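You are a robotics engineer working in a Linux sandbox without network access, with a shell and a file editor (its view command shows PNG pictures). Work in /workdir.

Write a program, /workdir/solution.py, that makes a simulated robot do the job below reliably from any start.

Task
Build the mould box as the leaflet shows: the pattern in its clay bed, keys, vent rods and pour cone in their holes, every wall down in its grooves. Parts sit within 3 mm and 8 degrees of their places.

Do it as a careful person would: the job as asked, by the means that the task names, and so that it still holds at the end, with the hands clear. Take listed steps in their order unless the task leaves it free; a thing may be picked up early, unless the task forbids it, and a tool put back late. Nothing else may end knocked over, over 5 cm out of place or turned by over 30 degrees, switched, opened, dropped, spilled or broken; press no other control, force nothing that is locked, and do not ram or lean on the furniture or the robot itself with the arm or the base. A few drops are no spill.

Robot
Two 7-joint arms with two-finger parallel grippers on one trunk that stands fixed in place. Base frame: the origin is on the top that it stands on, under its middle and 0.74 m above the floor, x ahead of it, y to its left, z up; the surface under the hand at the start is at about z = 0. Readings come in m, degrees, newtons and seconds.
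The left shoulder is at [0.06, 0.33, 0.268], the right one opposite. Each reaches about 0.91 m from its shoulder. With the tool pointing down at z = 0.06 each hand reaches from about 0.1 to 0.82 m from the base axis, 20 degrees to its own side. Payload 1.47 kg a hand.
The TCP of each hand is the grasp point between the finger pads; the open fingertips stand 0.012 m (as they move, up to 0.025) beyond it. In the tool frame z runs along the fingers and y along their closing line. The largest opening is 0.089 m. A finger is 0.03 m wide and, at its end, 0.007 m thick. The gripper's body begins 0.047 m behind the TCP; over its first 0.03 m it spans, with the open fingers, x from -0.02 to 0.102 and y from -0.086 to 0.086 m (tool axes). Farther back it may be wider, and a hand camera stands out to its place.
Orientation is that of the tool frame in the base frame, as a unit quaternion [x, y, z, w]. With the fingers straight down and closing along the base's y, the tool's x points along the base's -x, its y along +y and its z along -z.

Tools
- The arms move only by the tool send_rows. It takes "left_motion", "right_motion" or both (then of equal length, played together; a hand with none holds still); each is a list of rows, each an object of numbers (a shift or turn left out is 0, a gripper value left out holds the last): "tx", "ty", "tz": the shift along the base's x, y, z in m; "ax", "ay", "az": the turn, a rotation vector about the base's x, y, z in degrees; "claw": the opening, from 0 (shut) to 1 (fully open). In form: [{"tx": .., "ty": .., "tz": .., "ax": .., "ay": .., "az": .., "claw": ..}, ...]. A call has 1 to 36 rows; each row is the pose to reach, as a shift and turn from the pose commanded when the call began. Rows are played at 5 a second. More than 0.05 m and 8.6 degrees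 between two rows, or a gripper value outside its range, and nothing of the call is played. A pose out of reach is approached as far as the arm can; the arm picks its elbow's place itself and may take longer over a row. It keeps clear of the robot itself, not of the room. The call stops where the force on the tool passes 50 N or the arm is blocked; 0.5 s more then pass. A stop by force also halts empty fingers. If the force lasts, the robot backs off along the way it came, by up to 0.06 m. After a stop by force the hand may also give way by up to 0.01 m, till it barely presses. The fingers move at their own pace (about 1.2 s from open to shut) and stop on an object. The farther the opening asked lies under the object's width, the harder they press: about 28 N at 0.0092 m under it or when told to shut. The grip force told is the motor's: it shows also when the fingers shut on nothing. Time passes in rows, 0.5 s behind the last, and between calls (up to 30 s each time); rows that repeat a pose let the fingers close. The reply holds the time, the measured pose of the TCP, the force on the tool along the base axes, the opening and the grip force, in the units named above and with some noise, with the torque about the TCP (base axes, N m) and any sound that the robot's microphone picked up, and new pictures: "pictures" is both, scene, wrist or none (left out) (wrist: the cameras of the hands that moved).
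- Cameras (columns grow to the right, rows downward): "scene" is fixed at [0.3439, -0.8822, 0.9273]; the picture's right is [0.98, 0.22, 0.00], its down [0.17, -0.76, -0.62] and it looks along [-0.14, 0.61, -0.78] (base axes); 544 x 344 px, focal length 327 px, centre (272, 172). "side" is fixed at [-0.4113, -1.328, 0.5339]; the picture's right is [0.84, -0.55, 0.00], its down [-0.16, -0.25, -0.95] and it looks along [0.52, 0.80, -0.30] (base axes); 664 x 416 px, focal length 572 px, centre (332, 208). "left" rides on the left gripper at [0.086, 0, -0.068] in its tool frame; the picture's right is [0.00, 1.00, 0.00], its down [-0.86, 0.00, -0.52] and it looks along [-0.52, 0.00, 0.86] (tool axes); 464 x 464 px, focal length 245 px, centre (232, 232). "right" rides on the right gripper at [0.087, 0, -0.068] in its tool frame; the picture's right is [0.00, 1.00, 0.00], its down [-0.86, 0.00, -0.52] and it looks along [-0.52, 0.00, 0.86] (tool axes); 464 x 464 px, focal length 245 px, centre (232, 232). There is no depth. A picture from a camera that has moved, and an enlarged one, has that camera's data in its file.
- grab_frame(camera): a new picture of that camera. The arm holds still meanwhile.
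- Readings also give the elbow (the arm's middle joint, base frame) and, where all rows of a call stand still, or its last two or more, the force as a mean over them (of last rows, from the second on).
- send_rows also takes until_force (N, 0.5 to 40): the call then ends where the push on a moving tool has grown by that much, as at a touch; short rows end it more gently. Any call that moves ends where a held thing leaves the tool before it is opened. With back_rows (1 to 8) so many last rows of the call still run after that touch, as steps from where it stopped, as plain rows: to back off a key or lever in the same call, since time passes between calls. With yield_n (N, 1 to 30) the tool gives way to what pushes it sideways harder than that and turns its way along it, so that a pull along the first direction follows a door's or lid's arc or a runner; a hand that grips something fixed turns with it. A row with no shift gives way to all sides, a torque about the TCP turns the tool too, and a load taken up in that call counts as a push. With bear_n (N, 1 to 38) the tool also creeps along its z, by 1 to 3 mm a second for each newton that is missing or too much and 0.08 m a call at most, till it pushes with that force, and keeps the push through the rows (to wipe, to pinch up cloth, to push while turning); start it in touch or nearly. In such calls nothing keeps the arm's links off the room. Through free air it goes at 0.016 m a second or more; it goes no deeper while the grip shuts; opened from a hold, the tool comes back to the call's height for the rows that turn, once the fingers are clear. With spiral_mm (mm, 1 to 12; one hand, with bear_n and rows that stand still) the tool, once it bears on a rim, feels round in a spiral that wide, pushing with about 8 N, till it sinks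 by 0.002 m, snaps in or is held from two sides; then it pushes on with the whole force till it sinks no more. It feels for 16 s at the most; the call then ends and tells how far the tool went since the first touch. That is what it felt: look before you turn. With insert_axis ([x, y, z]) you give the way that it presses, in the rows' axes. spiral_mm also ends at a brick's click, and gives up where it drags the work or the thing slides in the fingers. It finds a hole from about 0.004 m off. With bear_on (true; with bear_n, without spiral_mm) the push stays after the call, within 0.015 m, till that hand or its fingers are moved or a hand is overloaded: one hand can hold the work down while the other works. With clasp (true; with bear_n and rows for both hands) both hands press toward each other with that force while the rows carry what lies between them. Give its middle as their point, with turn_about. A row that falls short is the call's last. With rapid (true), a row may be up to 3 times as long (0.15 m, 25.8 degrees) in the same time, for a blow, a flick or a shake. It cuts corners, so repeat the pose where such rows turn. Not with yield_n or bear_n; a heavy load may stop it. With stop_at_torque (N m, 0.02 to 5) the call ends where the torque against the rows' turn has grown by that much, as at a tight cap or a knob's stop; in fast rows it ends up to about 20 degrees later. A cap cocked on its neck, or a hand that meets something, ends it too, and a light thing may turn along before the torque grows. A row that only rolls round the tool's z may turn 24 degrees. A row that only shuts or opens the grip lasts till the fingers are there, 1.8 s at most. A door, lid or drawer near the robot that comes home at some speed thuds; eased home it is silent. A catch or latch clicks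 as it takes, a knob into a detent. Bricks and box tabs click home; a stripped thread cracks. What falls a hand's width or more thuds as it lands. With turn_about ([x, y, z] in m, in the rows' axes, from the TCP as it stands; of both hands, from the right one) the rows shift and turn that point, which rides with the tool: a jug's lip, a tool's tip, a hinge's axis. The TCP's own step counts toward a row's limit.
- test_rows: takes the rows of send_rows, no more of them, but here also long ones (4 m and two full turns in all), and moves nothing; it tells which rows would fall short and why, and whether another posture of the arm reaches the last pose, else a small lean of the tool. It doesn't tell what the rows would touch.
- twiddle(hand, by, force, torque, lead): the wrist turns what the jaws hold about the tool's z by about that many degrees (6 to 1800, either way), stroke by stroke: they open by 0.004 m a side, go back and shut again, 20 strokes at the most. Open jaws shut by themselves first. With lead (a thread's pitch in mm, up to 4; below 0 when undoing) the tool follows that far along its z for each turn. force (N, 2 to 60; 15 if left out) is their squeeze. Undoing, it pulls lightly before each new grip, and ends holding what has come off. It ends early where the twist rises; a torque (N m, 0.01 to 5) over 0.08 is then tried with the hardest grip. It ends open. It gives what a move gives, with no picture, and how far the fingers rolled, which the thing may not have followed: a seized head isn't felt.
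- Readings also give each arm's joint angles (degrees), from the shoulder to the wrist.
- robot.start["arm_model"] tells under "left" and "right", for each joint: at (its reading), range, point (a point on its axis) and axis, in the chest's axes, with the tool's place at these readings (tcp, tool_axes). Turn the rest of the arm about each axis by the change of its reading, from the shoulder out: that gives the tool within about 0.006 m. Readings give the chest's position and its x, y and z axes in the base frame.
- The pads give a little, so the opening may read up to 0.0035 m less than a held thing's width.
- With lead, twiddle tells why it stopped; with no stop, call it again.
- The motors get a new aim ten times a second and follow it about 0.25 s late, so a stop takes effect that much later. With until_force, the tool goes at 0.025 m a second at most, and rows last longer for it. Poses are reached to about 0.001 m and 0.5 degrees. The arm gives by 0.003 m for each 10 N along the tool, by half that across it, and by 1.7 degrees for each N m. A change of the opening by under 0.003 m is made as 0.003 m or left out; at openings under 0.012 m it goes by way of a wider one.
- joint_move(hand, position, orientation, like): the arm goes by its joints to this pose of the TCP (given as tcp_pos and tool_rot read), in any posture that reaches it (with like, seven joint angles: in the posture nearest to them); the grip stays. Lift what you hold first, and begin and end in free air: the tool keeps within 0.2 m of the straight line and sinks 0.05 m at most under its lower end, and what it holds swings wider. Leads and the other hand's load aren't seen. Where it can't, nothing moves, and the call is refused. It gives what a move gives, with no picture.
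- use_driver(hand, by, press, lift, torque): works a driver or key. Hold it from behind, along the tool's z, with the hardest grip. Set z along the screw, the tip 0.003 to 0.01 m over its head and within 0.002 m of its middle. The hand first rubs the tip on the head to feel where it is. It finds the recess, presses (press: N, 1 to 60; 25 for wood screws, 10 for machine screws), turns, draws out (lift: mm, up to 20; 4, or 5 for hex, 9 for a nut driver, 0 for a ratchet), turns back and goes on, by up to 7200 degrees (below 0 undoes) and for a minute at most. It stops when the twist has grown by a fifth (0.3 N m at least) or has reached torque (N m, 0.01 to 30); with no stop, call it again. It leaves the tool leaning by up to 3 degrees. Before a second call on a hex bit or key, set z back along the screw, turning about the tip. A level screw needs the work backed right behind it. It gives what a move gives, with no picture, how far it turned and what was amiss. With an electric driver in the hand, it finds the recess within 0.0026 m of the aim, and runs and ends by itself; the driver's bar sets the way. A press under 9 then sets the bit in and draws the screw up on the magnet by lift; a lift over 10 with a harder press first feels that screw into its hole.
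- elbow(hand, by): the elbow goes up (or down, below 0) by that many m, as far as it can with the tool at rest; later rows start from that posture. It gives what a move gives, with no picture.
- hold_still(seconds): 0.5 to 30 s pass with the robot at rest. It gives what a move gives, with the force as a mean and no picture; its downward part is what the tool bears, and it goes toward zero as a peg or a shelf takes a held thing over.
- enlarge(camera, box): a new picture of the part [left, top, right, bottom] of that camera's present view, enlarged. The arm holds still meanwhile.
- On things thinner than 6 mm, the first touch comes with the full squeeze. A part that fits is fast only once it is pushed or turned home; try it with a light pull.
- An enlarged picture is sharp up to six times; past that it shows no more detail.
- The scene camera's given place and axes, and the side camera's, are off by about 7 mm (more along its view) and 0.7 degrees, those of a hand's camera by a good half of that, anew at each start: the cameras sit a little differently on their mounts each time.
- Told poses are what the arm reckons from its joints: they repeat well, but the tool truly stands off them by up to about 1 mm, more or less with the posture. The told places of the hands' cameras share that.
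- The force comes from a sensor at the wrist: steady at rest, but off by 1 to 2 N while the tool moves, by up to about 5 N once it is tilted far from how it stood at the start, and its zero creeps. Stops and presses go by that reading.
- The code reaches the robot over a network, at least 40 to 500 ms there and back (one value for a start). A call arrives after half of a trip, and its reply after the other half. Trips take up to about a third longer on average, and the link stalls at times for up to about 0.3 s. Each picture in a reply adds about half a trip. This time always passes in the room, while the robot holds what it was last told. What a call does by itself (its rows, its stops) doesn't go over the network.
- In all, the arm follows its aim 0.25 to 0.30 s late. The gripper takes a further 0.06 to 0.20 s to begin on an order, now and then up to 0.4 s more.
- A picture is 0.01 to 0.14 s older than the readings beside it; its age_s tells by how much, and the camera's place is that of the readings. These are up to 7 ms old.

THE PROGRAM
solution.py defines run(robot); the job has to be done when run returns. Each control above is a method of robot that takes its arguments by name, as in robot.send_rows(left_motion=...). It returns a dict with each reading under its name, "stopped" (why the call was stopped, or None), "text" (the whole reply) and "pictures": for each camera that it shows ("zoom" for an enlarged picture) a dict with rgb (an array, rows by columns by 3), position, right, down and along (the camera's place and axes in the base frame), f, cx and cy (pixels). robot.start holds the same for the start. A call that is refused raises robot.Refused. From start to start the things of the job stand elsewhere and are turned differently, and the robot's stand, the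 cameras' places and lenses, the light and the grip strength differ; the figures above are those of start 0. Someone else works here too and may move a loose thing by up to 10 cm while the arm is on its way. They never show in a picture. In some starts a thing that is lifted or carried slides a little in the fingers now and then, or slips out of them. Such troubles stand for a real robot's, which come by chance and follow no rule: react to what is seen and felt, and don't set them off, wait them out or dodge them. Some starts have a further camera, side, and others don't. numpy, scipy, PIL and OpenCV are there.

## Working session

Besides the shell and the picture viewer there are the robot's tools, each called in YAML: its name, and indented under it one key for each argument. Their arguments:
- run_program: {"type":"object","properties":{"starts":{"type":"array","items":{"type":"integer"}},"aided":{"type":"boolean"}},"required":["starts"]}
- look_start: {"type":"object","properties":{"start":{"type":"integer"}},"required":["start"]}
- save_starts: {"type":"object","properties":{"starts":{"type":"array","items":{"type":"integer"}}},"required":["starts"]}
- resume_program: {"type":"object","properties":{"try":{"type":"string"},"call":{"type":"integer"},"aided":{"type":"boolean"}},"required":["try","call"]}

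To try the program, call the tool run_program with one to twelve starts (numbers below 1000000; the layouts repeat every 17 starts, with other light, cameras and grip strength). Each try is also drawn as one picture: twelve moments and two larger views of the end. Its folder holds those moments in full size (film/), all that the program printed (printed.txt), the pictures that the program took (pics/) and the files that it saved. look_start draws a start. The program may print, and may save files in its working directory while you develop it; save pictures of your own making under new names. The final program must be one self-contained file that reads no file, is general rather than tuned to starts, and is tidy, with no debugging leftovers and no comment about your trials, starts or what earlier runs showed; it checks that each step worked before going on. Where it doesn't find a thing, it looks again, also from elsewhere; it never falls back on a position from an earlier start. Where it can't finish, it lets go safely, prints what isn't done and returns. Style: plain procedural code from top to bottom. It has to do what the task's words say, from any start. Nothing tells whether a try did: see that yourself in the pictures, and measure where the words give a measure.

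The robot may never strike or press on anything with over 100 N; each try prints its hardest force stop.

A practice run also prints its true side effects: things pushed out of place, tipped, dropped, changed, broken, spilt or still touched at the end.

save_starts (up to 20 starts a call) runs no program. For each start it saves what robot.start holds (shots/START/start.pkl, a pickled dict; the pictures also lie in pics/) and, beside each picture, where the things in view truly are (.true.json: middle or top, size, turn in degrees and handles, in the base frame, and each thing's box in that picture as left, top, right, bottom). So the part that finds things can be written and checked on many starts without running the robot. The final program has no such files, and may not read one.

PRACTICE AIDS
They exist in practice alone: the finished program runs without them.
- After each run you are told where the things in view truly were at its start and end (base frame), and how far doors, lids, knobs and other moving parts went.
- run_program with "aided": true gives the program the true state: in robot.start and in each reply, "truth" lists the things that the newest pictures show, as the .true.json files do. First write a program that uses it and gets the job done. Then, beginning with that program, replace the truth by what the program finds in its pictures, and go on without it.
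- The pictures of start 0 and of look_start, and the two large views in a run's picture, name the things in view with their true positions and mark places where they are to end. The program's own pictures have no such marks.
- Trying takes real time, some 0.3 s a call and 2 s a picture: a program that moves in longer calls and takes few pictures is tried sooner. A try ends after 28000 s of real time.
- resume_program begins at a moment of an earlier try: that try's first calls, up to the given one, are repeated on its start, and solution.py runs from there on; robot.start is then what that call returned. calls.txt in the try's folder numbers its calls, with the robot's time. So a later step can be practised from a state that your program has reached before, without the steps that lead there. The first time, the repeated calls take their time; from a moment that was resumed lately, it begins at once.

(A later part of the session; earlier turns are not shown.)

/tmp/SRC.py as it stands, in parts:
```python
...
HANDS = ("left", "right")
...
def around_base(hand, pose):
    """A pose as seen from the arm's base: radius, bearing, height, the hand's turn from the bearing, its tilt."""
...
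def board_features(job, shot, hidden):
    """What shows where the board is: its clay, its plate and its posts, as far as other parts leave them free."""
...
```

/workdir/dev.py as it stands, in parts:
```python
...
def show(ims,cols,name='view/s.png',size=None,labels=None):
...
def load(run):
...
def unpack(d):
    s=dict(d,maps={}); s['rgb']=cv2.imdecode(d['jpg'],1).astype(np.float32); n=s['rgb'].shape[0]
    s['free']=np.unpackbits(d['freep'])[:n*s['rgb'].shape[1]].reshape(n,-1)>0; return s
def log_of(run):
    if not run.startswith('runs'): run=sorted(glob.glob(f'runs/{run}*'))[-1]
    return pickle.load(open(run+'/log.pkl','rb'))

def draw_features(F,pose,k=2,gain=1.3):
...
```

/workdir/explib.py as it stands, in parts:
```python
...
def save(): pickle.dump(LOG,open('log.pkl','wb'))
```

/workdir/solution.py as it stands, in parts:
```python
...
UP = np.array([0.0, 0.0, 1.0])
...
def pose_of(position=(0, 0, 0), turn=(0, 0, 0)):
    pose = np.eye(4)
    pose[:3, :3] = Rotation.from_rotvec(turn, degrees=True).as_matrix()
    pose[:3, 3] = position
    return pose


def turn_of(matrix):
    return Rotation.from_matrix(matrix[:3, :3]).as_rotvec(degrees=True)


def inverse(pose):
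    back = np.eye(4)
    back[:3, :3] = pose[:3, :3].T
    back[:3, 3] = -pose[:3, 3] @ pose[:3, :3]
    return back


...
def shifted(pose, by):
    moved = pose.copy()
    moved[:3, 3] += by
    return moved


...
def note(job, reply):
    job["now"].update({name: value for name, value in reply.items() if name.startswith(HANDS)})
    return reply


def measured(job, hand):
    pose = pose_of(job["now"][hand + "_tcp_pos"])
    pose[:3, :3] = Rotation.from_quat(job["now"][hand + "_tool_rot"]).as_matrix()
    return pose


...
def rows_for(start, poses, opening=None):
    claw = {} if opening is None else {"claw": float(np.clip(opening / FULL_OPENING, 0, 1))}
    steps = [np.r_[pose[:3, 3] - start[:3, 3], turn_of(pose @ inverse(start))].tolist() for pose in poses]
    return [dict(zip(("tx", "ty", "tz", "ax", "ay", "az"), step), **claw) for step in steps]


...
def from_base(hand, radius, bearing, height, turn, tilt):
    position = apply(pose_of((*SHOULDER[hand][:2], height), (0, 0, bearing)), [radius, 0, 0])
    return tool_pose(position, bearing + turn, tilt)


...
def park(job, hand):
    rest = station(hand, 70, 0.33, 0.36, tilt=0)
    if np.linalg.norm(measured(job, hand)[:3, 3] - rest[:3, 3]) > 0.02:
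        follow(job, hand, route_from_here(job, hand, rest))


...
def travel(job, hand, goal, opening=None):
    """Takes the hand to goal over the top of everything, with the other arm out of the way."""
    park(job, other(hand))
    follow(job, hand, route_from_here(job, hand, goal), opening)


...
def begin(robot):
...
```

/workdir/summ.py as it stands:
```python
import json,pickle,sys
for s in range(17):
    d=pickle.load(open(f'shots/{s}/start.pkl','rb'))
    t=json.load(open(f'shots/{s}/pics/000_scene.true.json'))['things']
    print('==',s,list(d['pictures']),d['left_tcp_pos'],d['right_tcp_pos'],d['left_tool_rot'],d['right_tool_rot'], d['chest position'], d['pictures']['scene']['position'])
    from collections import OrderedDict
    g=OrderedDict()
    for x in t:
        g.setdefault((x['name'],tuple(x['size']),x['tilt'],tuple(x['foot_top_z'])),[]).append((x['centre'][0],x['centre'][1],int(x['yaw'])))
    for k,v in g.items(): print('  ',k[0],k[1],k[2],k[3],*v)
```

View /workdir/view/s.png

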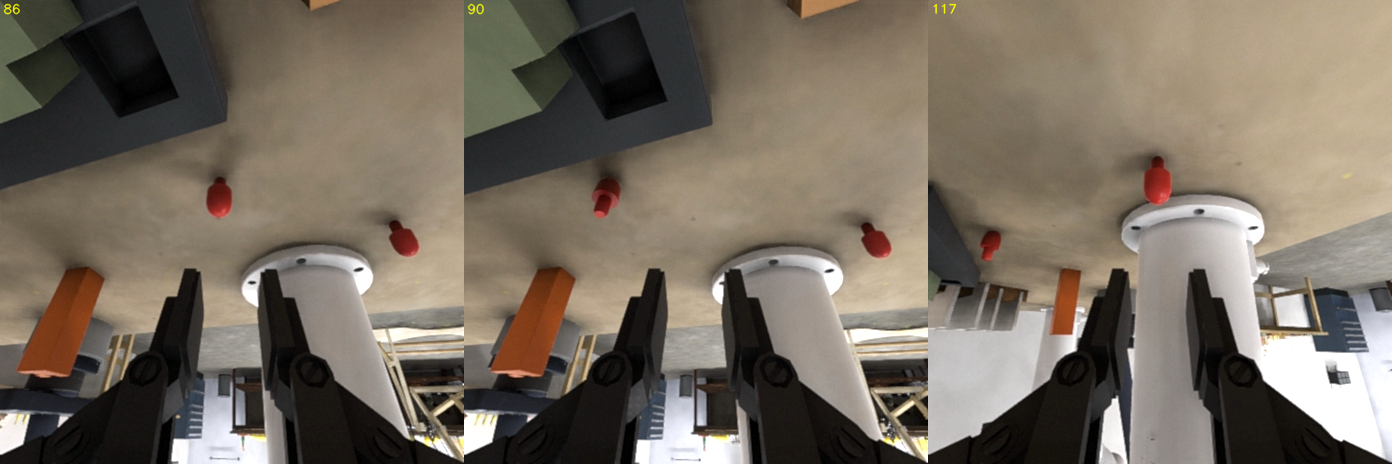

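```bash
cd /workdir && python3 -c "
from dev import *
for r in (0,2,3,4,5,6):
    L=log_of(f'011_start{r}')
    prev=None
    print('==',r)
    for l in L:
        T={}
        for i,t in enumerate(l['truth']): T[i]=(t['name'],tuple(t['centre']),t['tilt'],t['yaw'])
        if prev:
            for i in T:
                if i in prev and prev[i][0]==T[i][0] and (np.abs(np.array(prev[i][1])-T[i][1]).max()>.0025 or abs(prev[i][2]-T[i][2])>4) and l['tag'] not in ('board','held','after'): print(l['n'],l['tag'],prev[i],T[i][1:])
            if [v[0] for v in T.values()]!=[v[0] for v in prev.values()]: print(l['n'],'list changed',len(T))
        prev=T
print([t['name'] for t in L[0]['truth']])
for r in (3,4,6):
    L=log_of(f'011_start{r}'); print(r,[(t['name'],t['centre'],t['tilt'],t['yaw']) for l in (L[0],L[-1]) for t in l['truth'] if t['name'] in ('pour cone',) or (r==6 and t['name']=='vent rod')])
"; sed -n 160,167p runs/011_start3/calls.txt;  sed -n 192,198p runs/011_start4/calls.txt; python3 summ.py | head -60
```

```text
== 0
340 check ('long box wall', (0.183, 0.055, 0.042), 0, -113.0) ((0.194, 0.081, 0.042), 0, -113.0)
== 2
269 check ('corner post', (0.323, -0.211, 0.104), 0, 87.0) ((0.187, -0.636, 0.316), 20, -160.0)
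291 check ('corner post', (0.187, -0.636, 0.316), 20, -160.0) ((0.21, 0.163, 0.108), 54, -111.0)
291 check ('short box wall', (0.203, 0.142, 0.042), 0, -111.0) ((0.205, 0.148, 0.048), 8, -111.0)
295 check ('corner post', (0.21, 0.163, 0.108), 54, -111.0) ((0.25, 0.149, 0.11), 61, -113.0)
295 check ('short box wall', (0.205, 0.148, 0.048), 8, -111.0) ((0.204, 0.145, 0.042), 0, -111.0)
295 check ('short box wall', (0.239, 0.128, 0.042), 0, -111.0) ((0.24, 0.134, 0.048), 8, -111.0)
299 check ('corner post', (0.25, 0.149, 0.11), 61, -113.0) ((0.316, 0.118, 0.104), 61, -112.0)
299 check ('short box wall', (0.24, 0.134, 0.048), 8, -111.0) ((0.239, 0.13, 0.042), 0, -111.0)
303 check ('corner post', (0.316, 0.118, 0.104), 61, -112.0) ((0.282, 0.136, 0.107), 63, -111.0)
== 3
86 check ('mould key', (0.203, -0.293, 0.015), 0, 95.0) ((0.209, -0.274, 0.013), 80, 140.0)
90 check ('mould key', (0.209, -0.274, 0.013), 80, 140.0) ((0.219, -0.235, 0.015), 180, -126.0)
== 4
== 5
== 6
222 check ('corner post', (0.253, -0.125, 0.104), 1, -11.0) ((0.199, -0.091, 0.026), 105, 43.0)
['moulding board', 'small bottle pattern', 'mould key', 'mould key', 'mould key', 'mould key', 'vent rod', 'vent rod', 'pour cone', 'corner post', 'corner post', 'corner post', 'corner post', 'short box wall', 'short box wall', 'long box wall']
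3 [('pour cone', [0.512, -0.361, 0.029], 0, 115.0), ('pour cone', [0.511, -0.36, 0.029], 0, 121.0)]
4 [('pour cone', [0.27, -0.523, 0.029], 0, -159.0), ('pour cone', [0.27, -0.524, 0.029], 0, -167.0)]
6 [('vent rod', [0.299, -0.244, 0.036], 0, -99.0), ('vent rod', [0.292, -0.289, 0.036], 0, -99.0), ('pour cone', [0.521, -0.08, 0.029], 0, -157.0), ('vent rod', [0.329, 0.038, 0.068], 0, -145.0), ('vent rod', [0.292, -0.289, 0.036], 0, -99.0), ('pour cone', [0.319, -0.111, 0.069], 0, -156.0)]
160 219.4 s grab_frame
161 220.2 s send_rows
162 221.8 s send_rows
163 223.6 s send_rows
164 224.9 s send_rows
165 225.6 s send_rows
166 225.7 s test_rows
167 225.7 s test_rows
192 270.1 s grab_frame
193 271.1 s send_rows
194 272.7 s send_rows
195 274.6 s send_rows
196 276.1 s send_rows
197 277.4 s send_rows
198 280.1 s send_rows
== 0 ['scene', 'right', 'left', 'side'] [0.4627, -0.0097, 0.2779] [0.0894, -0.7296, 0.3067] [0.0, 1.0, 0.0, 0.0] [0.0, 1.0, 0.0, 0.0] [0.0, -0.0001, 0.2681] [ 0.3439 -0.8822  0.9273]
   moulding board (0.256, 0.18, 0.052) 0 (0.0, 0.052) (0.277, -0.216, -41)
   small bottle pattern (0.042, 0.042, 0.118) 90 (0.007, 0.049) (0.39, -0.444, -174)
   mould key (0.015, 0.015, 0.029) 0 (0.0, 0.029) (0.451, -0.451, -174) (0.395, -0.602, -19) (0.02, -0.433, -48) (0.167, -0.527, 87)
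   vent rod (0.006, 0.006, 0.06) 0 (0.006, 0.066) (0.296, -0.41, -90) (0.296, -0.455, -90)
   pour cone (0.029, 0.029, 0.058) 0 (0.0, 0.058) (0.131, -0.439, 47)
   corner post (0.026, 0.026, 0.088) 0 (0.0, 0.088) (0.37, 0.265, 113) (0.397, 0.171, -152) (0.461, 0.138, 91) (0.387, 0.077, 9)
   short box wall (0.111, 0.006, 0.072) 0 (0.006, 0.078) (0.113, 0.085, -113) (0.148, 0.07, -113)
   long box wall (0.187, 0.006, 0.072) 0 (0.006, 0.078) (0.183, 0.055, -113)
== 1 ['scene', 'right', 'left', 'side'] [0.3723, 0.1202, 0.3321] [0.3725, -0.1219, 0.3544] [0.0, 1.0, 0.0, 0.0] [0.001, 1.0, 0.0, -0.001] [-0.0001, -0.0, 0.2679] [-0.0912 -0.0071  0.783 ]
   moulding board (0.256, 0.18, 0.052) 0 (0.0, 0.052) (0.357, -0.042, -88)
   small bottle pattern (0.042, 0.042, 0.118) 90 (0.007, 0.049) (0.395, -0.326, 165)
   mould key (0.015, 0.015, 0.029) 90 (-0.001, 0.016) (0.313, -0.393, -111)
   mould key (0.015, 0.015, 0.029) 0 (0.0, 0.029) (0.427, -0.472, -70) (0.379, -0.204, -146) (0.149, -0.136, 155)
   vent rod (0.006, 0.006, 0.06) 0 (0.006, 0.066) (0.292, -0.295, -103) (0.281, -0.339, -103)
   pour cone (0.029, 0.029, 0.058) 0 (0.0, 0.058) (0.346, -0.443, -175)
   corner post (0.026, 0.026, 0.088) 0 (0.0, 0.088) (0.514, 0.248, 0) (0.225, 0.008, 93) (0.354, 0.397, -159) (0.57, 0.332, 93)
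   short box wall (0.111, 0.006, 0.072) 0 (0.006, 0.078) (0.186, 0.232, -68) (0.222, 0.246, -68)
   long box wall (0.187, 0.006, 0.072) 0 (0.006, 0.078) (0.257, 0.261, -68)
== 2 ['scene', 'right', 'left', 'side'] [0.4625, 0.0073, 0.3187] [0.2522, -0.6815, 0.3329] [0.0, 1.0, 0.0, 0.0] [0.0, 1.0, 0.0, 0.0] [0.0001, 0.0001, 0.2681] [ 0.5111 -0.9492  0.7418]
   moulding board (0.256, 0.18, 0.052) 0 (0.0, 0.052) (0.228, -0.142, -3)
   small bottle pattern (0.042, 0.042, 0.118) 90 (0.007, 0.049) (0.341, -0.459, -166)
   mould key (0.015, 0.015, 0.029) 0 (0.0, 0.029) (0.297, -0.587, -93) (0.257, -0.31, 176) (0.43, -0.187, -180) (0.346, -0.319, 71)
   vent rod (0.006, 0.006, 0.06) 0 (0.006, 0.066) (0.212, -0.387, -78) (0.222, -0.431, -78)
   pour cone (0.029, 0.029, 0.058) 0 (0.0, 0.058) (0.038, -0.436, -87)
   corner post (0.026, 0.026, 0.088) 0 (0.0, 0.088) (0.087, 0.056, -134) (0.397, -0.134, -98) (0.407, 0.016, -50) (0.421, 0.244, 5)
   short box wall (0.111, 0.006, 0.072) 0 (0.006, 0.078) (0.203, 0.142, -111) (0.239, 0.128, -111)
   long box wall (0.187, 0.006, 0.072) 0 (0.006, 0.078) (0.274, 0.115, -111)
== 3 ['scene', 'right', 'left', 'side'] [0.457, 0.0709, 0.2569] [0.3952, -0.3305, 0.3122] [0.0, 1.0, -0.001, 0.0] [0.0, 1.0, -0.001, 0.0] [-0.0001, 0.0, 0.2679] [ 0.1412 -0.8948  0.6064]
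   moulding board (0.256, 0.18, 0.052) 0 (0.0, 0.052) (0.337, -0.175, -88)
   small bottle pattern (0.042, 0.042, 0.118) 90 (0.007, 0.049) (0.433, -0.383, -171)
   mould key (0.015, 0.015, 0.029) 0 (0.0, 0.029) (0.203, -0.293, 95) (0.484, -0.154, -25) (0.133, -0.4, -53) (0.431, -0.523, -83)
   vent rod (0.006, 0.006, 0.06) 0 (0.006, 0.066) (0.346, -0.36, -90) (0.346, -0.405, -90)
   pour cone (0.029, 0.029, 0.058) 0 (0.0, 0.058) (0.512, -0.361, 115)
   corner post (0.026, 0.026, 0.088) 0 (0.0, 0.088) (0.513, -0.104, -58) (0.127, -0.122, 88) (0.462, 0.227, 175) (0.52, -0.026, 102)
   short box wall (0.111, 0.006, 0.072) 0 (0.006, 0.078) (0.205, 0.114, -115) (0.24, 0.098, -115)
   long box wall (0.187, 0.006, 0.072) 0 (0.006, 0.078) (0.274, 0.082, -115)
== 4 ['scene', 'right', 'left', 'side'] [0.3434, 0.1876, 0.3343] [0.375, -0.112, 0.3545] [0.0, 1.0, 0.0, 0.0] [0.0, 1.0, 0.0, 0.0] [0.0001, -0.0, 0.268] [ 0.2534 -0.7968  0.7914]
   moulding board (0.256, 0.18, 0.052) 0 (0.0, 0.052) (0.343, -0.118, -105)
   small bottle pattern (0.042, 0.042, 0.118) 90 (0.007, 0.049) (0.479, -0.357, 163)
   mould key (0.015, 0.015, 0.029) 0 (0.0, 0.029) (0.415, -0.462, 35) (0.5, -0.136, 154) (0.383, -0.421, -37) (0.184, -0.224, 149)
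   vent rod (0.006, 0.006, 0.06) 0 (0.006, 0.066) (0.346, -0.31, -90) (0.346, -0.355, -90)
   pour cone (0.029, 0.029, 0.058) 0 (0.0, 0.058) (0.27, -0.523, -159)
   corner post (0.026, 0.026, 0.088) 0 (0.0, 0.088) (0.609, 0.275, 16) (0.424, 0.311, -91) (0.317, 0.094, -174) (0.488, 0.292, -176)
   short box wall (0.111, 0.006, 0.072) 0 (0.006, 0.078) (0.276, 0.228, -92) (0.314, 0.227, -92)
   long box wall (0.187, 0.006, 0.072) 0 (0.006, 0.078) (0.352, 0.225, -92)
== 5 ['scene', 'right', 'left', 'side'] [0.3576, 0.5315, 0.3264] [0.5347, 0.0021, 0.2743] [0.0, 1.0, 0.0, 0.0] [0.0, 1.0, 0.0, 0.0] [-0.0001, -0.0, 0.2681] [0.6108 0.7637 0.6902]
   moulding board (0.256, 0.18, 0.052) 0 (0.0, 0.052) (0.334, 0.12, 75)
   small bottle pattern (0.042, 0.042, 0.118) 90 (0.007, 0.049) (0.314, -0.17, -156)
   mould key (0.015, 0.015, 0.029) 0 (0.0, 0.029) (0.488, -0.009, -4) (0.118, 0.032, -136) (0.385, -0.07, -122) (0.463, -0.071, 50)
   vent rod (0.006, 0.006, 0.06) 0 (0.006, 0.066) (0.212, -0.123, -126) (0.185, -0.159, -126)
   pour cone (0.029, 0.029, 0.058) 0 (0.0, 0.058) (0.186, -0.314, 88)
   corner post (0.026, 0.026, 0.088) 0 (0.0, 0.088) (0.589, 0.357, -37) (0.4, 0.395, 21) (0.471, 0.446, 170) (0.413, 0.328, -95)
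   short box wall (0.111, 0.006, 0.072) 0 (0.006, 0.078) (0.229, 0.381, -73) (0.265, 0.392, -73)
   long box wall (0.187, 0.006, 0.072) 0 (0.006, 0.078) (0.302, 0.403, -73)
== 6 ['scene', 'right', 'left', 'side'] [0.3706, 0.1264, 0.3431] [0.3688, -0.1314, 0.3087] [0.0, 1.0, 0.0, 0.0] [0.0, 1.0, 0.0, -0.001] [-0.0, -0.0001, 0.268] [ 0.434  -0.7229  0.8334]
   moulding board (0.256, 0.18, 0.052) 0 (0.0, 0.052) (0.333, -0.039, -101)
   small bottle pattern (0.042, 0.042, 0.118) 90 (0.007, 0.049) (0.401, -0.304, 160)
   mould key (0.015, 0.015, 0.029) 0 (0.0, 0.029) (0.55, -0.336, 139) (0.466, -0.471, -49) (0.319, -0.495, -131) (0.116, -0.416, -68)
   vent rod (0.006, 0.006, 0.06) 0 (0.006, 0.066) (0.299, -0.244, -99) (0.292, -0.289, -99)
```

```bash
cd /workdir && cat > exp_track.py <<'EOF'
def run(robot):
    job = begin(robot); hand='right'
    park(job,'left')
    rng=np.random.default_rng(0); out=[]
    for trial in range(6):
        goal=from_base(hand, rng.uniform(.22,.45), rng.uniform(0,50), 0.17, rng.uniform(-70,70), 0)
        travel(job,hand,shifted(goal,UP*.04))
        aim=measured(job,hand)   # unknown offset stays constant
        def go(p,n=1,**kw):
            nonlocal aim
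            poses=[pose_of(aim[:3,3]+(p[:3,3]-aim[:3,3])*k/n)@shifted(p,-p[:3,3]) for k in range(1,n+1)]
            note(job,robot.send_rows(right_motion=rows_for(aim,poses),**kw)); aim=p
            m=measured(job,hand); return np.r_[(m[:3,3]-p[:3,3])*1000,turn_of(m@inverse(p))]
        R=[]
        R.append(go(shifted(goal,UP*.02)))
        R.append(go(shifted(goal,UP*.01)))
        R.append(go(shifted(goal,UP*.005)))
        R.append(go(shifted(goal,UP*.0)))
        R.append(go(shifted(goal,UP*.0),3))
        R.append(go(shifted(goal,UP*.02)))
        R.append(go(shifted(goal,UP*.0),4))
        R.append(go(shifted(goal,UP*-.015),3,until_force=8))
        R.append(go(shifted(goal,(0.0005,0,-.015))))
        R.append(go(shifted(goal,(0.001,0,-.015))))
        R.append(go(shifted(goal,(0.001,0.0005,-.015))))
        R=np.array(R); out.append(R)
    np.save('track.npy',np.array(out))
EOF
python3 - <<'EOF'
import glob
src=''.join(open(f).read() for f in sorted(glob.glob('/workdir/src/[a-w]_*.py')))
src=''.join(l for l in src.splitlines(True) if not l.rstrip().endswith('#dev'))
open('/workdir/solution.py','w').write(src+'\n'+open('/workdir/exp_track.py').read())
EOF
grep -A8 "plan rod" runs/011_start6/printed.txt | grep -v settle | cut -c1-150| head -12; python3 -c "
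from dev import *
L=log_of('011_start6')
for t in [l for l in L if l['tag']=='survey'][0]['things']:
    if t['kind']=='rod': print(t['pose'][:3,3].round(3),t['pose'][:3,2].round(2))
"; grep -n -B8 -A3 "215 t308" runs/011_start6/printed.txt | cut -c1-150; head -8 runs/011_start6/printed.txt | cut -c1-150
```

```text
[140 t212] plan rod right cost 0.9 [0.25, 20.11, 0.08, -5.11, 0.0] -> [0.45, 53.79, 0.1, -34.87, 0.0]
[142 t215] check [-0.3, -1.7, -12.4] [0.0, 0.0, 0.0] q 0.76 0.62 true-est [0.4, 0.2, 0.0] tilt 0
[144 t215] plan rod right cost 1.1 [0.25, 19.77, 0.07, 55.23, -0.0] -> [0.45, 53.79, 0.1, -34.87, 0.0]
[146 t219] check [0.2, 0.2, 0.0] [0.0, 0.0, 0.0] q 0.78 0.67 true-est [0.2, -0.0, 0.0] tilt 0
[149 t224] gripped 0.0059 26.9 [0.3, -0.7, -0.9] [0.2, -0.1, 0.0]
[152 t229] board [0.3, 1.0, 0.0] [0.0, 0.0, -0.1] q 0.94
[153 t229] held [-0.2, 0.1, 0.0] [0.0, -0.1, 0.0] q 0.52 true-est [-0.0, 0.2, -0.5] tilt 1
[155 t232] put True short -0.1 [0.7, 0.4, -0.1] [0.2, -0.3, -0.2] [2.2, -1.0, 0.2]
[158 t235] after true-est [-0.9, 0.3, 0.0] tilt 0
[160 t235] plan rod right cost 0.6 [0.25, 20.1, 0.07, -5.1, 0.0] -> [0.47, 49.86, 0.1, 88.95, 0.0]
[162 t239] check [0.0, 0.0, 0.0] [0.0, 0.0, 0.0] q 0.00 0.00 true-est [-6.8, -46.4, 0.0] tilt 0
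the rod is not where it was
[ 0.299 -0.243  0.018] [0. 0. 1.]
[ 0.299 -0.243  0.006] [0. 0. 1.]
97-[203 t294] after true-est [-0.2, -0.4, -0.4] tilt 0
98-[205 t294] plan post left cost 0.1 [0.41, -23.17, 0.09, -4.32, 0.0] -> [0.49, -67.04, 0.1, -33.88, -0.0]
99-[207 t297] check [0.2, 0.7, 0.0] [0.0, 0.0, 2.5] q 0.80 0.82 true-est [1.0, -0.1, 0.0] tilt 0
100-   notches [2.09 0.6  0.1  0.06]
101-[210 t302] gripped 0.0259 27.7 [0.2, -0.5, 0.1] [0.1, -0.0, 0.0]
102-[213 t307] board [0.2, -0.5, 0.0] [0.0, 0.0, 0.1] q 0.75
103-[214 t307] held [0.5, -0.1, 0.9] [-0.0, -0.5, -0.0] q 0.86 true-est [-0.5, -0.4, -0.1] tilt 1
104-the left arm did not get where it should (it fell short)
105:[215 t308] trouble {}
106-   test left 36 [0.49, -67.03, 0.1, -33.8, -0.0] (row 34: joint 1 at its end (1 is at the shoulder); short by 0.016 m and 0.0 degrees; anot
107-   test left 35 [0.57, -56.66, 0.1, 45.83, 0.0] (row 30: joint 1 at its end (1 is at the shoulder); short by 0.032 m and 3.0 degrees; anot
108-[220 t308] plan post left cost 0.4 [0.37, -16.77, 0.09, 55.3, -0.0] -> [0.35, -48.3, 0.1, -52.53, 0.0]
calibrated left 1.0 [ 2.3  1.8 -1.9] [ 0.25 -0.13 -0.1 ]
calibrated right 1.0 [-2.5 -0.8  2.8] [-0.01  0.21  0.15]
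[43 t72] stations {}
[43 t72] survey 15 cpu 24
[45 t72] plan pattern right cost 2.7 [0.35, 5.81, 0.05, 57.78, 0.35] -> [0.41, 47.68, 0.07, 31.11, 0.0]
[47 t99] check [1.5, 0.3, -0.4] [-0.0, 0.7, 0.1] q 0.94 0.90 true-est [0.4, -0.3, -0.0] tilt 90
[50 t104] gripped 0.0403 26.9 [0.6, 0.5, -0.5] [-0.1, -0.2, 0.3]
[53 t109] board [0.1, -0.0, 0.0] [0.0, 0.0, -0.1] q 0.98
```

run_program:
  starts: [9]

```text
start 9: the program ran to its end; ended at 113 s after 74 calls; force stops 0; side effects: none; picture: runs/012_start9/film.png
truly, at the start (base frame, m): moulding board middle [0.352, -0.061, 0.026], turned -87.0 degrees; small bottle pattern middle [0.457, -0.282, 0.028], turned -157.0 degrees; mould key middle [0.285, 0.128, 0.015], turned -44.0 degrees; mould key middle [0.229, -0.186, 0.015], turned -13.0 degrees; mould key middle [0.126, -0.209, 0.015], turned 140.0 degrees; mould key middle [0.172, -0.185, 0.015], turned -98.0 degrees; vent rod middle [0.328, -0.292, 0.036], turned -89.0 degrees; vent rod middle [0.329, -0.337, 0.036], turned -89.0 degrees; pour cone middle [0.383, -0.254, 0.029], turned -169.0 degrees; corner post middle [0.358, 0.12, 0.044], turned 145.0 degrees; corner post middle [0.496, 0.04, 0.044], turned -85.0 degrees; corner post middle [0.59, 0.254, 0.044], turned 44.0 degrees; corner post middle [0.609, 0.173, 0.044], turned 19.0 degrees; short box wall middle [0.317, 0.216, 0.042], turned -58.0 degrees; short box wall middle [0.349, 0.236, 0.042], turned -58.0 degrees; long box wall middle [0.381, 0.257, 0.042], turned -58.0 degrees
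truly, at the end (base frame, m): moulding board middle [0.352, -0.061, 0.026], turned -87.0 degrees; small bottle pattern middle [0.457, -0.282, 0.028], turned -157.0 degrees; mould key middle [0.285, 0.128, 0.015], turned -44.0 degrees; mould key middle [0.229, -0.186, 0.015], turned -13.0 degrees; mould key middle [0.126, -0.209, 0.015], turned 140.0 degrees; mould key middle [0.172, -0.185, 0.015], turned -98.0 degrees; vent rod middle [0.328, -0.292, 0.036], turned -89.0 degrees; vent rod middle [0.329, -0.337, 0.036], turned -89.0 degrees; pour cone middle [0.383, -0.254, 0.029], turned -169.0 degrees; corner post middle [0.358, 0.12, 0.044], turned 145.0 degrees; corner post middle [0.496, 0.04, 0.044], turned -85.0 degrees; corner post middle [0.59, 0.254, 0.044], turned 44.0 degrees; corner post middle [0.609, 0.173, 0.044], turned 19.0 degrees; short box wall middle [0.317, 0.216, 0.042], turned -58.0 degrees; short box wall middle [0.349, 0.236, 0.042], turned -58.0 degrees; long box wall middle [0.381, 0.257, 0.042], turned -58.0 degrees
```

```bash
cd /workdir && python3 -c "
import numpy as np
np.set_printoptions(linewidth=200,suppress=True)
R=np.load('runs/012_start9/track.npy')
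lab='d20 d10 d5 d0 still up20 d0x4 feel15 +x.5 +x1 +y.5'.split()
for i,l in enumerate(lab): print('%-7s'%l,' | '.join('%5.2f %5.2f %5.2f'%tuple(R[t,i,:3]) for t in range(6)))
for i,l in enumerate(lab): print('%-7s'%l,' | '.join('%5.2f %5.2f %5.2f'%tuple(R[t,i,3:]) for t in range(6)))
"
```

```text
d20      0.21 -0.49 -0.20 |  0.14 -0.13 -0.50 |  0.10 -0.13 -0.20 | -0.38 -0.94  0.70 | -0.32 -0.23 -0.10 |  0.85  0.68 -0.30
d10     -0.09 -0.29  0.30 |  0.24 -0.23  0.60 |  0.10 -0.13 -0.60 | -0.68 -0.44  0.20 | -0.12 -0.33 -0.60 |  0.05  0.08 -0.30
d5       0.01 -0.39 -0.30 |  0.04 -0.03  0.30 |  0.20 -0.13 -0.70 | -0.28 -0.14  0.20 | -0.12 -0.13 -0.20 |  0.35  0.08 -0.40
d0       0.41 -0.19  0.30 |  0.34  0.17 -0.10 |  0.50  0.07 -0.80 | -0.28  0.06  0.10 |  0.38 -0.33 -0.60 |  0.35  0.48 -0.10
still    0.41 -0.19  0.40 |  0.34  0.17  0.10 |  0.50  0.07 -0.70 | -0.28  0.06  0.30 |  0.28 -0.23 -0.50 |  0.35  0.48 -0.10
up20    -0.19 -0.29  0.10 |  0.34 -0.23  0.10 | -0.10 -0.43 -0.90 | -0.28 -0.64  0.90 | -0.32 -0.23  0.10 |  0.55  0.68  0.10
d0x4     0.01 -0.49 -0.30 |  0.44  0.17 -0.20 |  0.10 -0.23 -0.50 | -0.48 -0.64  0.50 | -0.12  0.07 -0.70 |  0.65  0.58 -0.40
feel15   0.41 -0.19 -0.20 | -0.06  0.17  0.60 | -0.30  0.07 -0.40 | -0.28 -0.54  0.30 | -0.02  0.27 -0.40 |  0.65  0.88 -0.20
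+x.5    -0.19 -0.19 -0.10 | -0.46  0.07  0.50 | -0.70 -0.03 -0.40 | -0.78 -0.54  0.40 |  0.28  0.17 -0.30 |  0.15  0.88 -0.00
+x1      0.41 -0.09 -0.20 |  0.34 -0.03  0.50 | -0.00  0.07 -0.40 | -0.28 -0.74  0.30 | -0.22  0.17 -0.30 | -0.35  0.78 -0.00
+y.5     0.31 -0.59 -0.30 |  0.24 -0.53  0.50 | -0.00  0.37 -0.50 | -0.28 -0.14  0.40 | -0.22 -0.33 -0.30 | -0.35  0.28 -0.00
d20     -0.20 -0.16  0.10 |  0.15  0.17  0.06 |  0.42 -0.45 -0.02 |  0.14  0.08  0.00 | -0.03  0.11  0.10 |  0.05 -0.10  0.07
d10     -0.10 -0.21  0.10 |  0.15  0.17  0.06 |  0.42 -0.45 -0.02 |  0.00 -0.00  0.11 | -0.03  0.11  0.10 |  0.05 -0.10  0.07
d5      -0.20 -0.16  0.10 |  0.15  0.17  0.06 |  0.38 -0.34 -0.02 |  0.11 -0.03  0.11 | -0.03  0.11  0.10 |  0.05 -0.10  0.07
d0      -0.10 -0.21  0.10 |  0.15  0.17  0.06 |  0.42 -0.45 -0.02 |  0.11 -0.03  0.11 | -0.03  0.11  0.10 |  0.05 -0.10  0.07
still   -0.10 -0.21  0.10 |  0.24  0.10  0.06 |  0.42 -0.45 -0.02 |  0.11 -0.03  0.11 | -0.03  0.11  0.10 |  0.05 -0.10  0.07
up20    -0.15 -0.31  0.10 |  0.32  0.02  0.15 |  0.42 -0.45 -0.02 |  0.22 -0.06  0.11 |  0.00  0.00  0.10 |  0.20 -0.16  0.07
d0x4    -0.20 -0.16  0.10 |  0.22  0.26  0.06 |  0.38 -0.34 -0.02 |  0.11 -0.03  0.11 | -0.03  0.11  0.10 |  0.05 -0.10  0.07
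feel15  -0.20 -0.16  0.10 |  0.15  0.17  0.15 |  0.38 -0.34 -0.02 |  0.11 -0.03  0.11 | -0.03  0.11  0.10 |  0.05 -0.10  0.07
+x.5    -0.10 -0.21  0.10 |  0.15  0.17  0.06 |  0.42 -0.45 -0.02 |  0.11 -0.03  0.11 | -0.03  0.11  0.10 |  0.05 -0.10  0.07
+x1     -0.10 -0.21  0.10 |  0.31  0.19  0.06 |  0.42 -0.45 -0.02 |  0.11 -0.03  0.11 | -0.03  0.11  0.10 |  0.05 -0.10  0.07
+y.5    -0.10 -0.21  0.10 |  0.15  0.17  0.06 |  0.42 -0.45 -0.02 |  0.11 -0.03  0.11 | -0.03  0.11  0.10 |  0.05 -0.10  0.07
```

```bash
cd /workdir && python3 -c "
import pickle,numpy as np
s=pickle.load(open('shots/0/start.pkl','rb'))
for h in ('left','right'):
    m=s['arm_model'][h]
    print(h,[ (j['at'],j['range']) for j in (m['joints'] if 'joints' in m else m)] if True else '')
print(s['arm_model']['right'])
from dev import *
for r in (0,3,6):
  L=log_of(f'011_start{r}')
  for l in L:
    if l['tag'] in('trouble',) or (l['tag']=='put' and l['short']>.016):
        for h in HANDS:
            print(r,l['n'],h,l['now'][h+'_joint angles'],around_base(h,measured(l,h)).round(2))
" | cut -c1-1500
```

```text
Traceback (most recent call last):
  File "<string>", line 6, in <module>
    print(h,[ (j['at'],j['range']) for j in (m['joints'] if 'joints' in m else m)] if True else '')
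               ~^^^^^^
TypeError: string indices must be integers, not 'str'
```

```bash
cd /workdir && python3 -c "
import pickle,numpy as np
s=pickle.load(open('shots/0/start.pkl','rb'))
print(s['arm_model']['right'])
print(s['arm_model']['left'])
from dev import *
for r in (0,3,6):
  L=log_of(f'011_start{r}')
  for l in L:
    if l['tag'] in('trouble',) or (l['tag']=='put' and l['short']>.016):
        for h in HANDS:
            print(r,l['n'],h,l['now'][h+'_joint angles'],around_base(h,measured(l,h)).round(2))
" | cut -c1-1300
```

```text
{'at': [-83.99, -15.27, -1.59, 119.81, -0.4, 75.42, 94.59], 'range': [[-175.0, 175.0], [-116.0, 118.0], [-175.0, 175.0], [-3.0, 181.0], [-175.0, 175.0], [-95.0, 178.0], [-175.0, 175.0]], 'point': [[0.06, -0.33, 0.0], [0.06, -0.33, 0.0], [0.0519, -0.2533, 0.2827], [0.0558, -0.3038, 0.2965], [0.0832, -0.6537, 0.2855], [0.0832, -0.6537, 0.2855], [0.0893, -0.7295, 0.1885]], 'axis': [[0.0, 0.0, 1.0], [0.9945, 0.1047, 0.0], [-0.0276, 0.2619, 0.9647], [0.9969, 0.078, 0.0073], [0.0773, -0.9648, -0.2512], [0.9968, 0.0797, 0.0005], [0.0006, -0.0006, -1.0]], 'slides': [False, False, False, False, False, False, False], 'tcp': [0.0894, -0.7296, 0.0387], 'tool_axes': [[-1.0, 0.0004, -0.0006], [0.0004, 1.0, -0.0006], [0.0006, -0.0006, -1.0]]}
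{'at': [24.69, 9.95, 16.99, 97.03, -3.0, 73.46, -137.7], 'range': [[-175.0, 175.0], [-116.0, 118.0], [-175.0, 175.0], [-3.0, 181.0], [-175.0, 175.0], [-95.0, 178.0], [-175.0, 175.0]], 'point': [[0.06, 0.33, 0.0], [0.06, 0.33, 0.0], [0.106, 0.3089, 0.2886], [0.1445, 0.2743, 0.28], [0.4064, 0.0415, 0.2567], [0.4064, 0.0415, 0.2567], [0.4626, -0.0096, 0.1597]], 'axis': [[0.0, 0.0, -1.0], [0.4177, 0.9086, 0.0], [-0.1569, 0.0721, -0.985], [0.6609, 0.7488, -0.0505], [-0.7092, 0.6451, 0.2845], [0.6728, 0.7398, -0.0003], [0.0, 0.0004, 1.0]], 'slides': [False, False, False, False, False, False, False], 'tcp': [0.4626, -0.0097, 0.0099], 'tool_axes': [[-1.0, -0.0002, 0.0], [-0.0002, 1.0, -0.0004], [0.0, -0.0004, -1.0]]}
0 286 left [0.2, -47.1, -43.2, 119.3, -30.1, 97.8, -56.5] [ 3.300e-01  6.985e+01  3.600e-01 -8.966e+01  6.000e-02]
0 286 right [34.5, -73.4, 25.3, 180.6, 25.0, 72.8, 74.6] [  0.17  52.87   0.12 -93.11   0.36]
0 336 left [0.2, -47.1, -43.2, 119.3, -30.1, 97.8, -56.5] [ 3.300e-01  6.986e+01  3.600e-01 -8.956e+01  6.000e-02]
0 336 right [37.4, -17.3, 26.3, 134.2, 8.5, 61.3, 9.2] [  0.39  65.67   0.22 -16.23   0.46]
3 90 left [1.7, -48.6, -43.2, 119.6, -31.5, 98.5, -55.1] [  0.33  69.94   0.36 -89.64  -0.15]
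3 90 right [10.0, -39.9, -3.7, 172.8, 5.5, 65.8, 19.2] [  0.15  16.98   0.09 -31.65 -20.06]
3 118 left [1.7, -48.6, -43.3, 119.6, -31.5, 98.5, -55.1] [  0.33  69.94   0.36 -89.64  -0.13]
3 118 right [-21.0, -31.6, -36.8, 169.3, -11.7, 72.9, 19.7] [  0.11 -44.73   0.08 -15.39 -35.14]
3 165 left [1.7, -48.6, -43.2, 119.6, -31.5, 98.5, -55.2] [  0.33  69.94   0.36 -89.64  -0.13]
3 165 right [0.6, 5.9, -4.4, 130.2, 0.6, 44.0, -4.1] [ 0.45 -3.86  0.11  3.74  0.  ]
6 162 left [15.1, -58.8, -45.4, 118.2, -39.6, 106.6, -45.7] [  0.33  70.03   0.36 -89.84  -0.25]
6 162 right [51.5, -42.9, -34.3, 165.9, -27.9, 55.0, 27.2] [ 0.25 20.16  0.13 -5.57  0.  ]
6 215 left [175.4, -54.5, -90.1, 114.2, -57.3, 76.0, 5.1] [  0.49 -66.91   0.15 -33.64   0.13]
6 215 right [25.4, -67.4, -44.7, 116.5, -45.4, 114.9, -38.2] [ 3.300e-01 -7.007e+01  3.600e-01  8.999e+01 -5.000e-02]
```

```bash
cd /workdir && python3 -c "
from dev import *
ims=[];lab=[]
for r,n in ((0,252),(3,227),(2,264),(3,203)):
    l=[l for l in log_of(f'011_start{r}') if l['tag']=='board' and l['n']==n][0]
    s=unpack(l['shot']); job=dict(board=l['pose'],things=l['things'],places=l['places'])
    ims.append(draw_features(board_features(job,s,l['hidden']),l['pose'])); lab.append(f'{r} {n} {l[\"score\"]:.2f}')
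show(ims,2,size=600,labels=lab)
"
```

```text
(no output)
```

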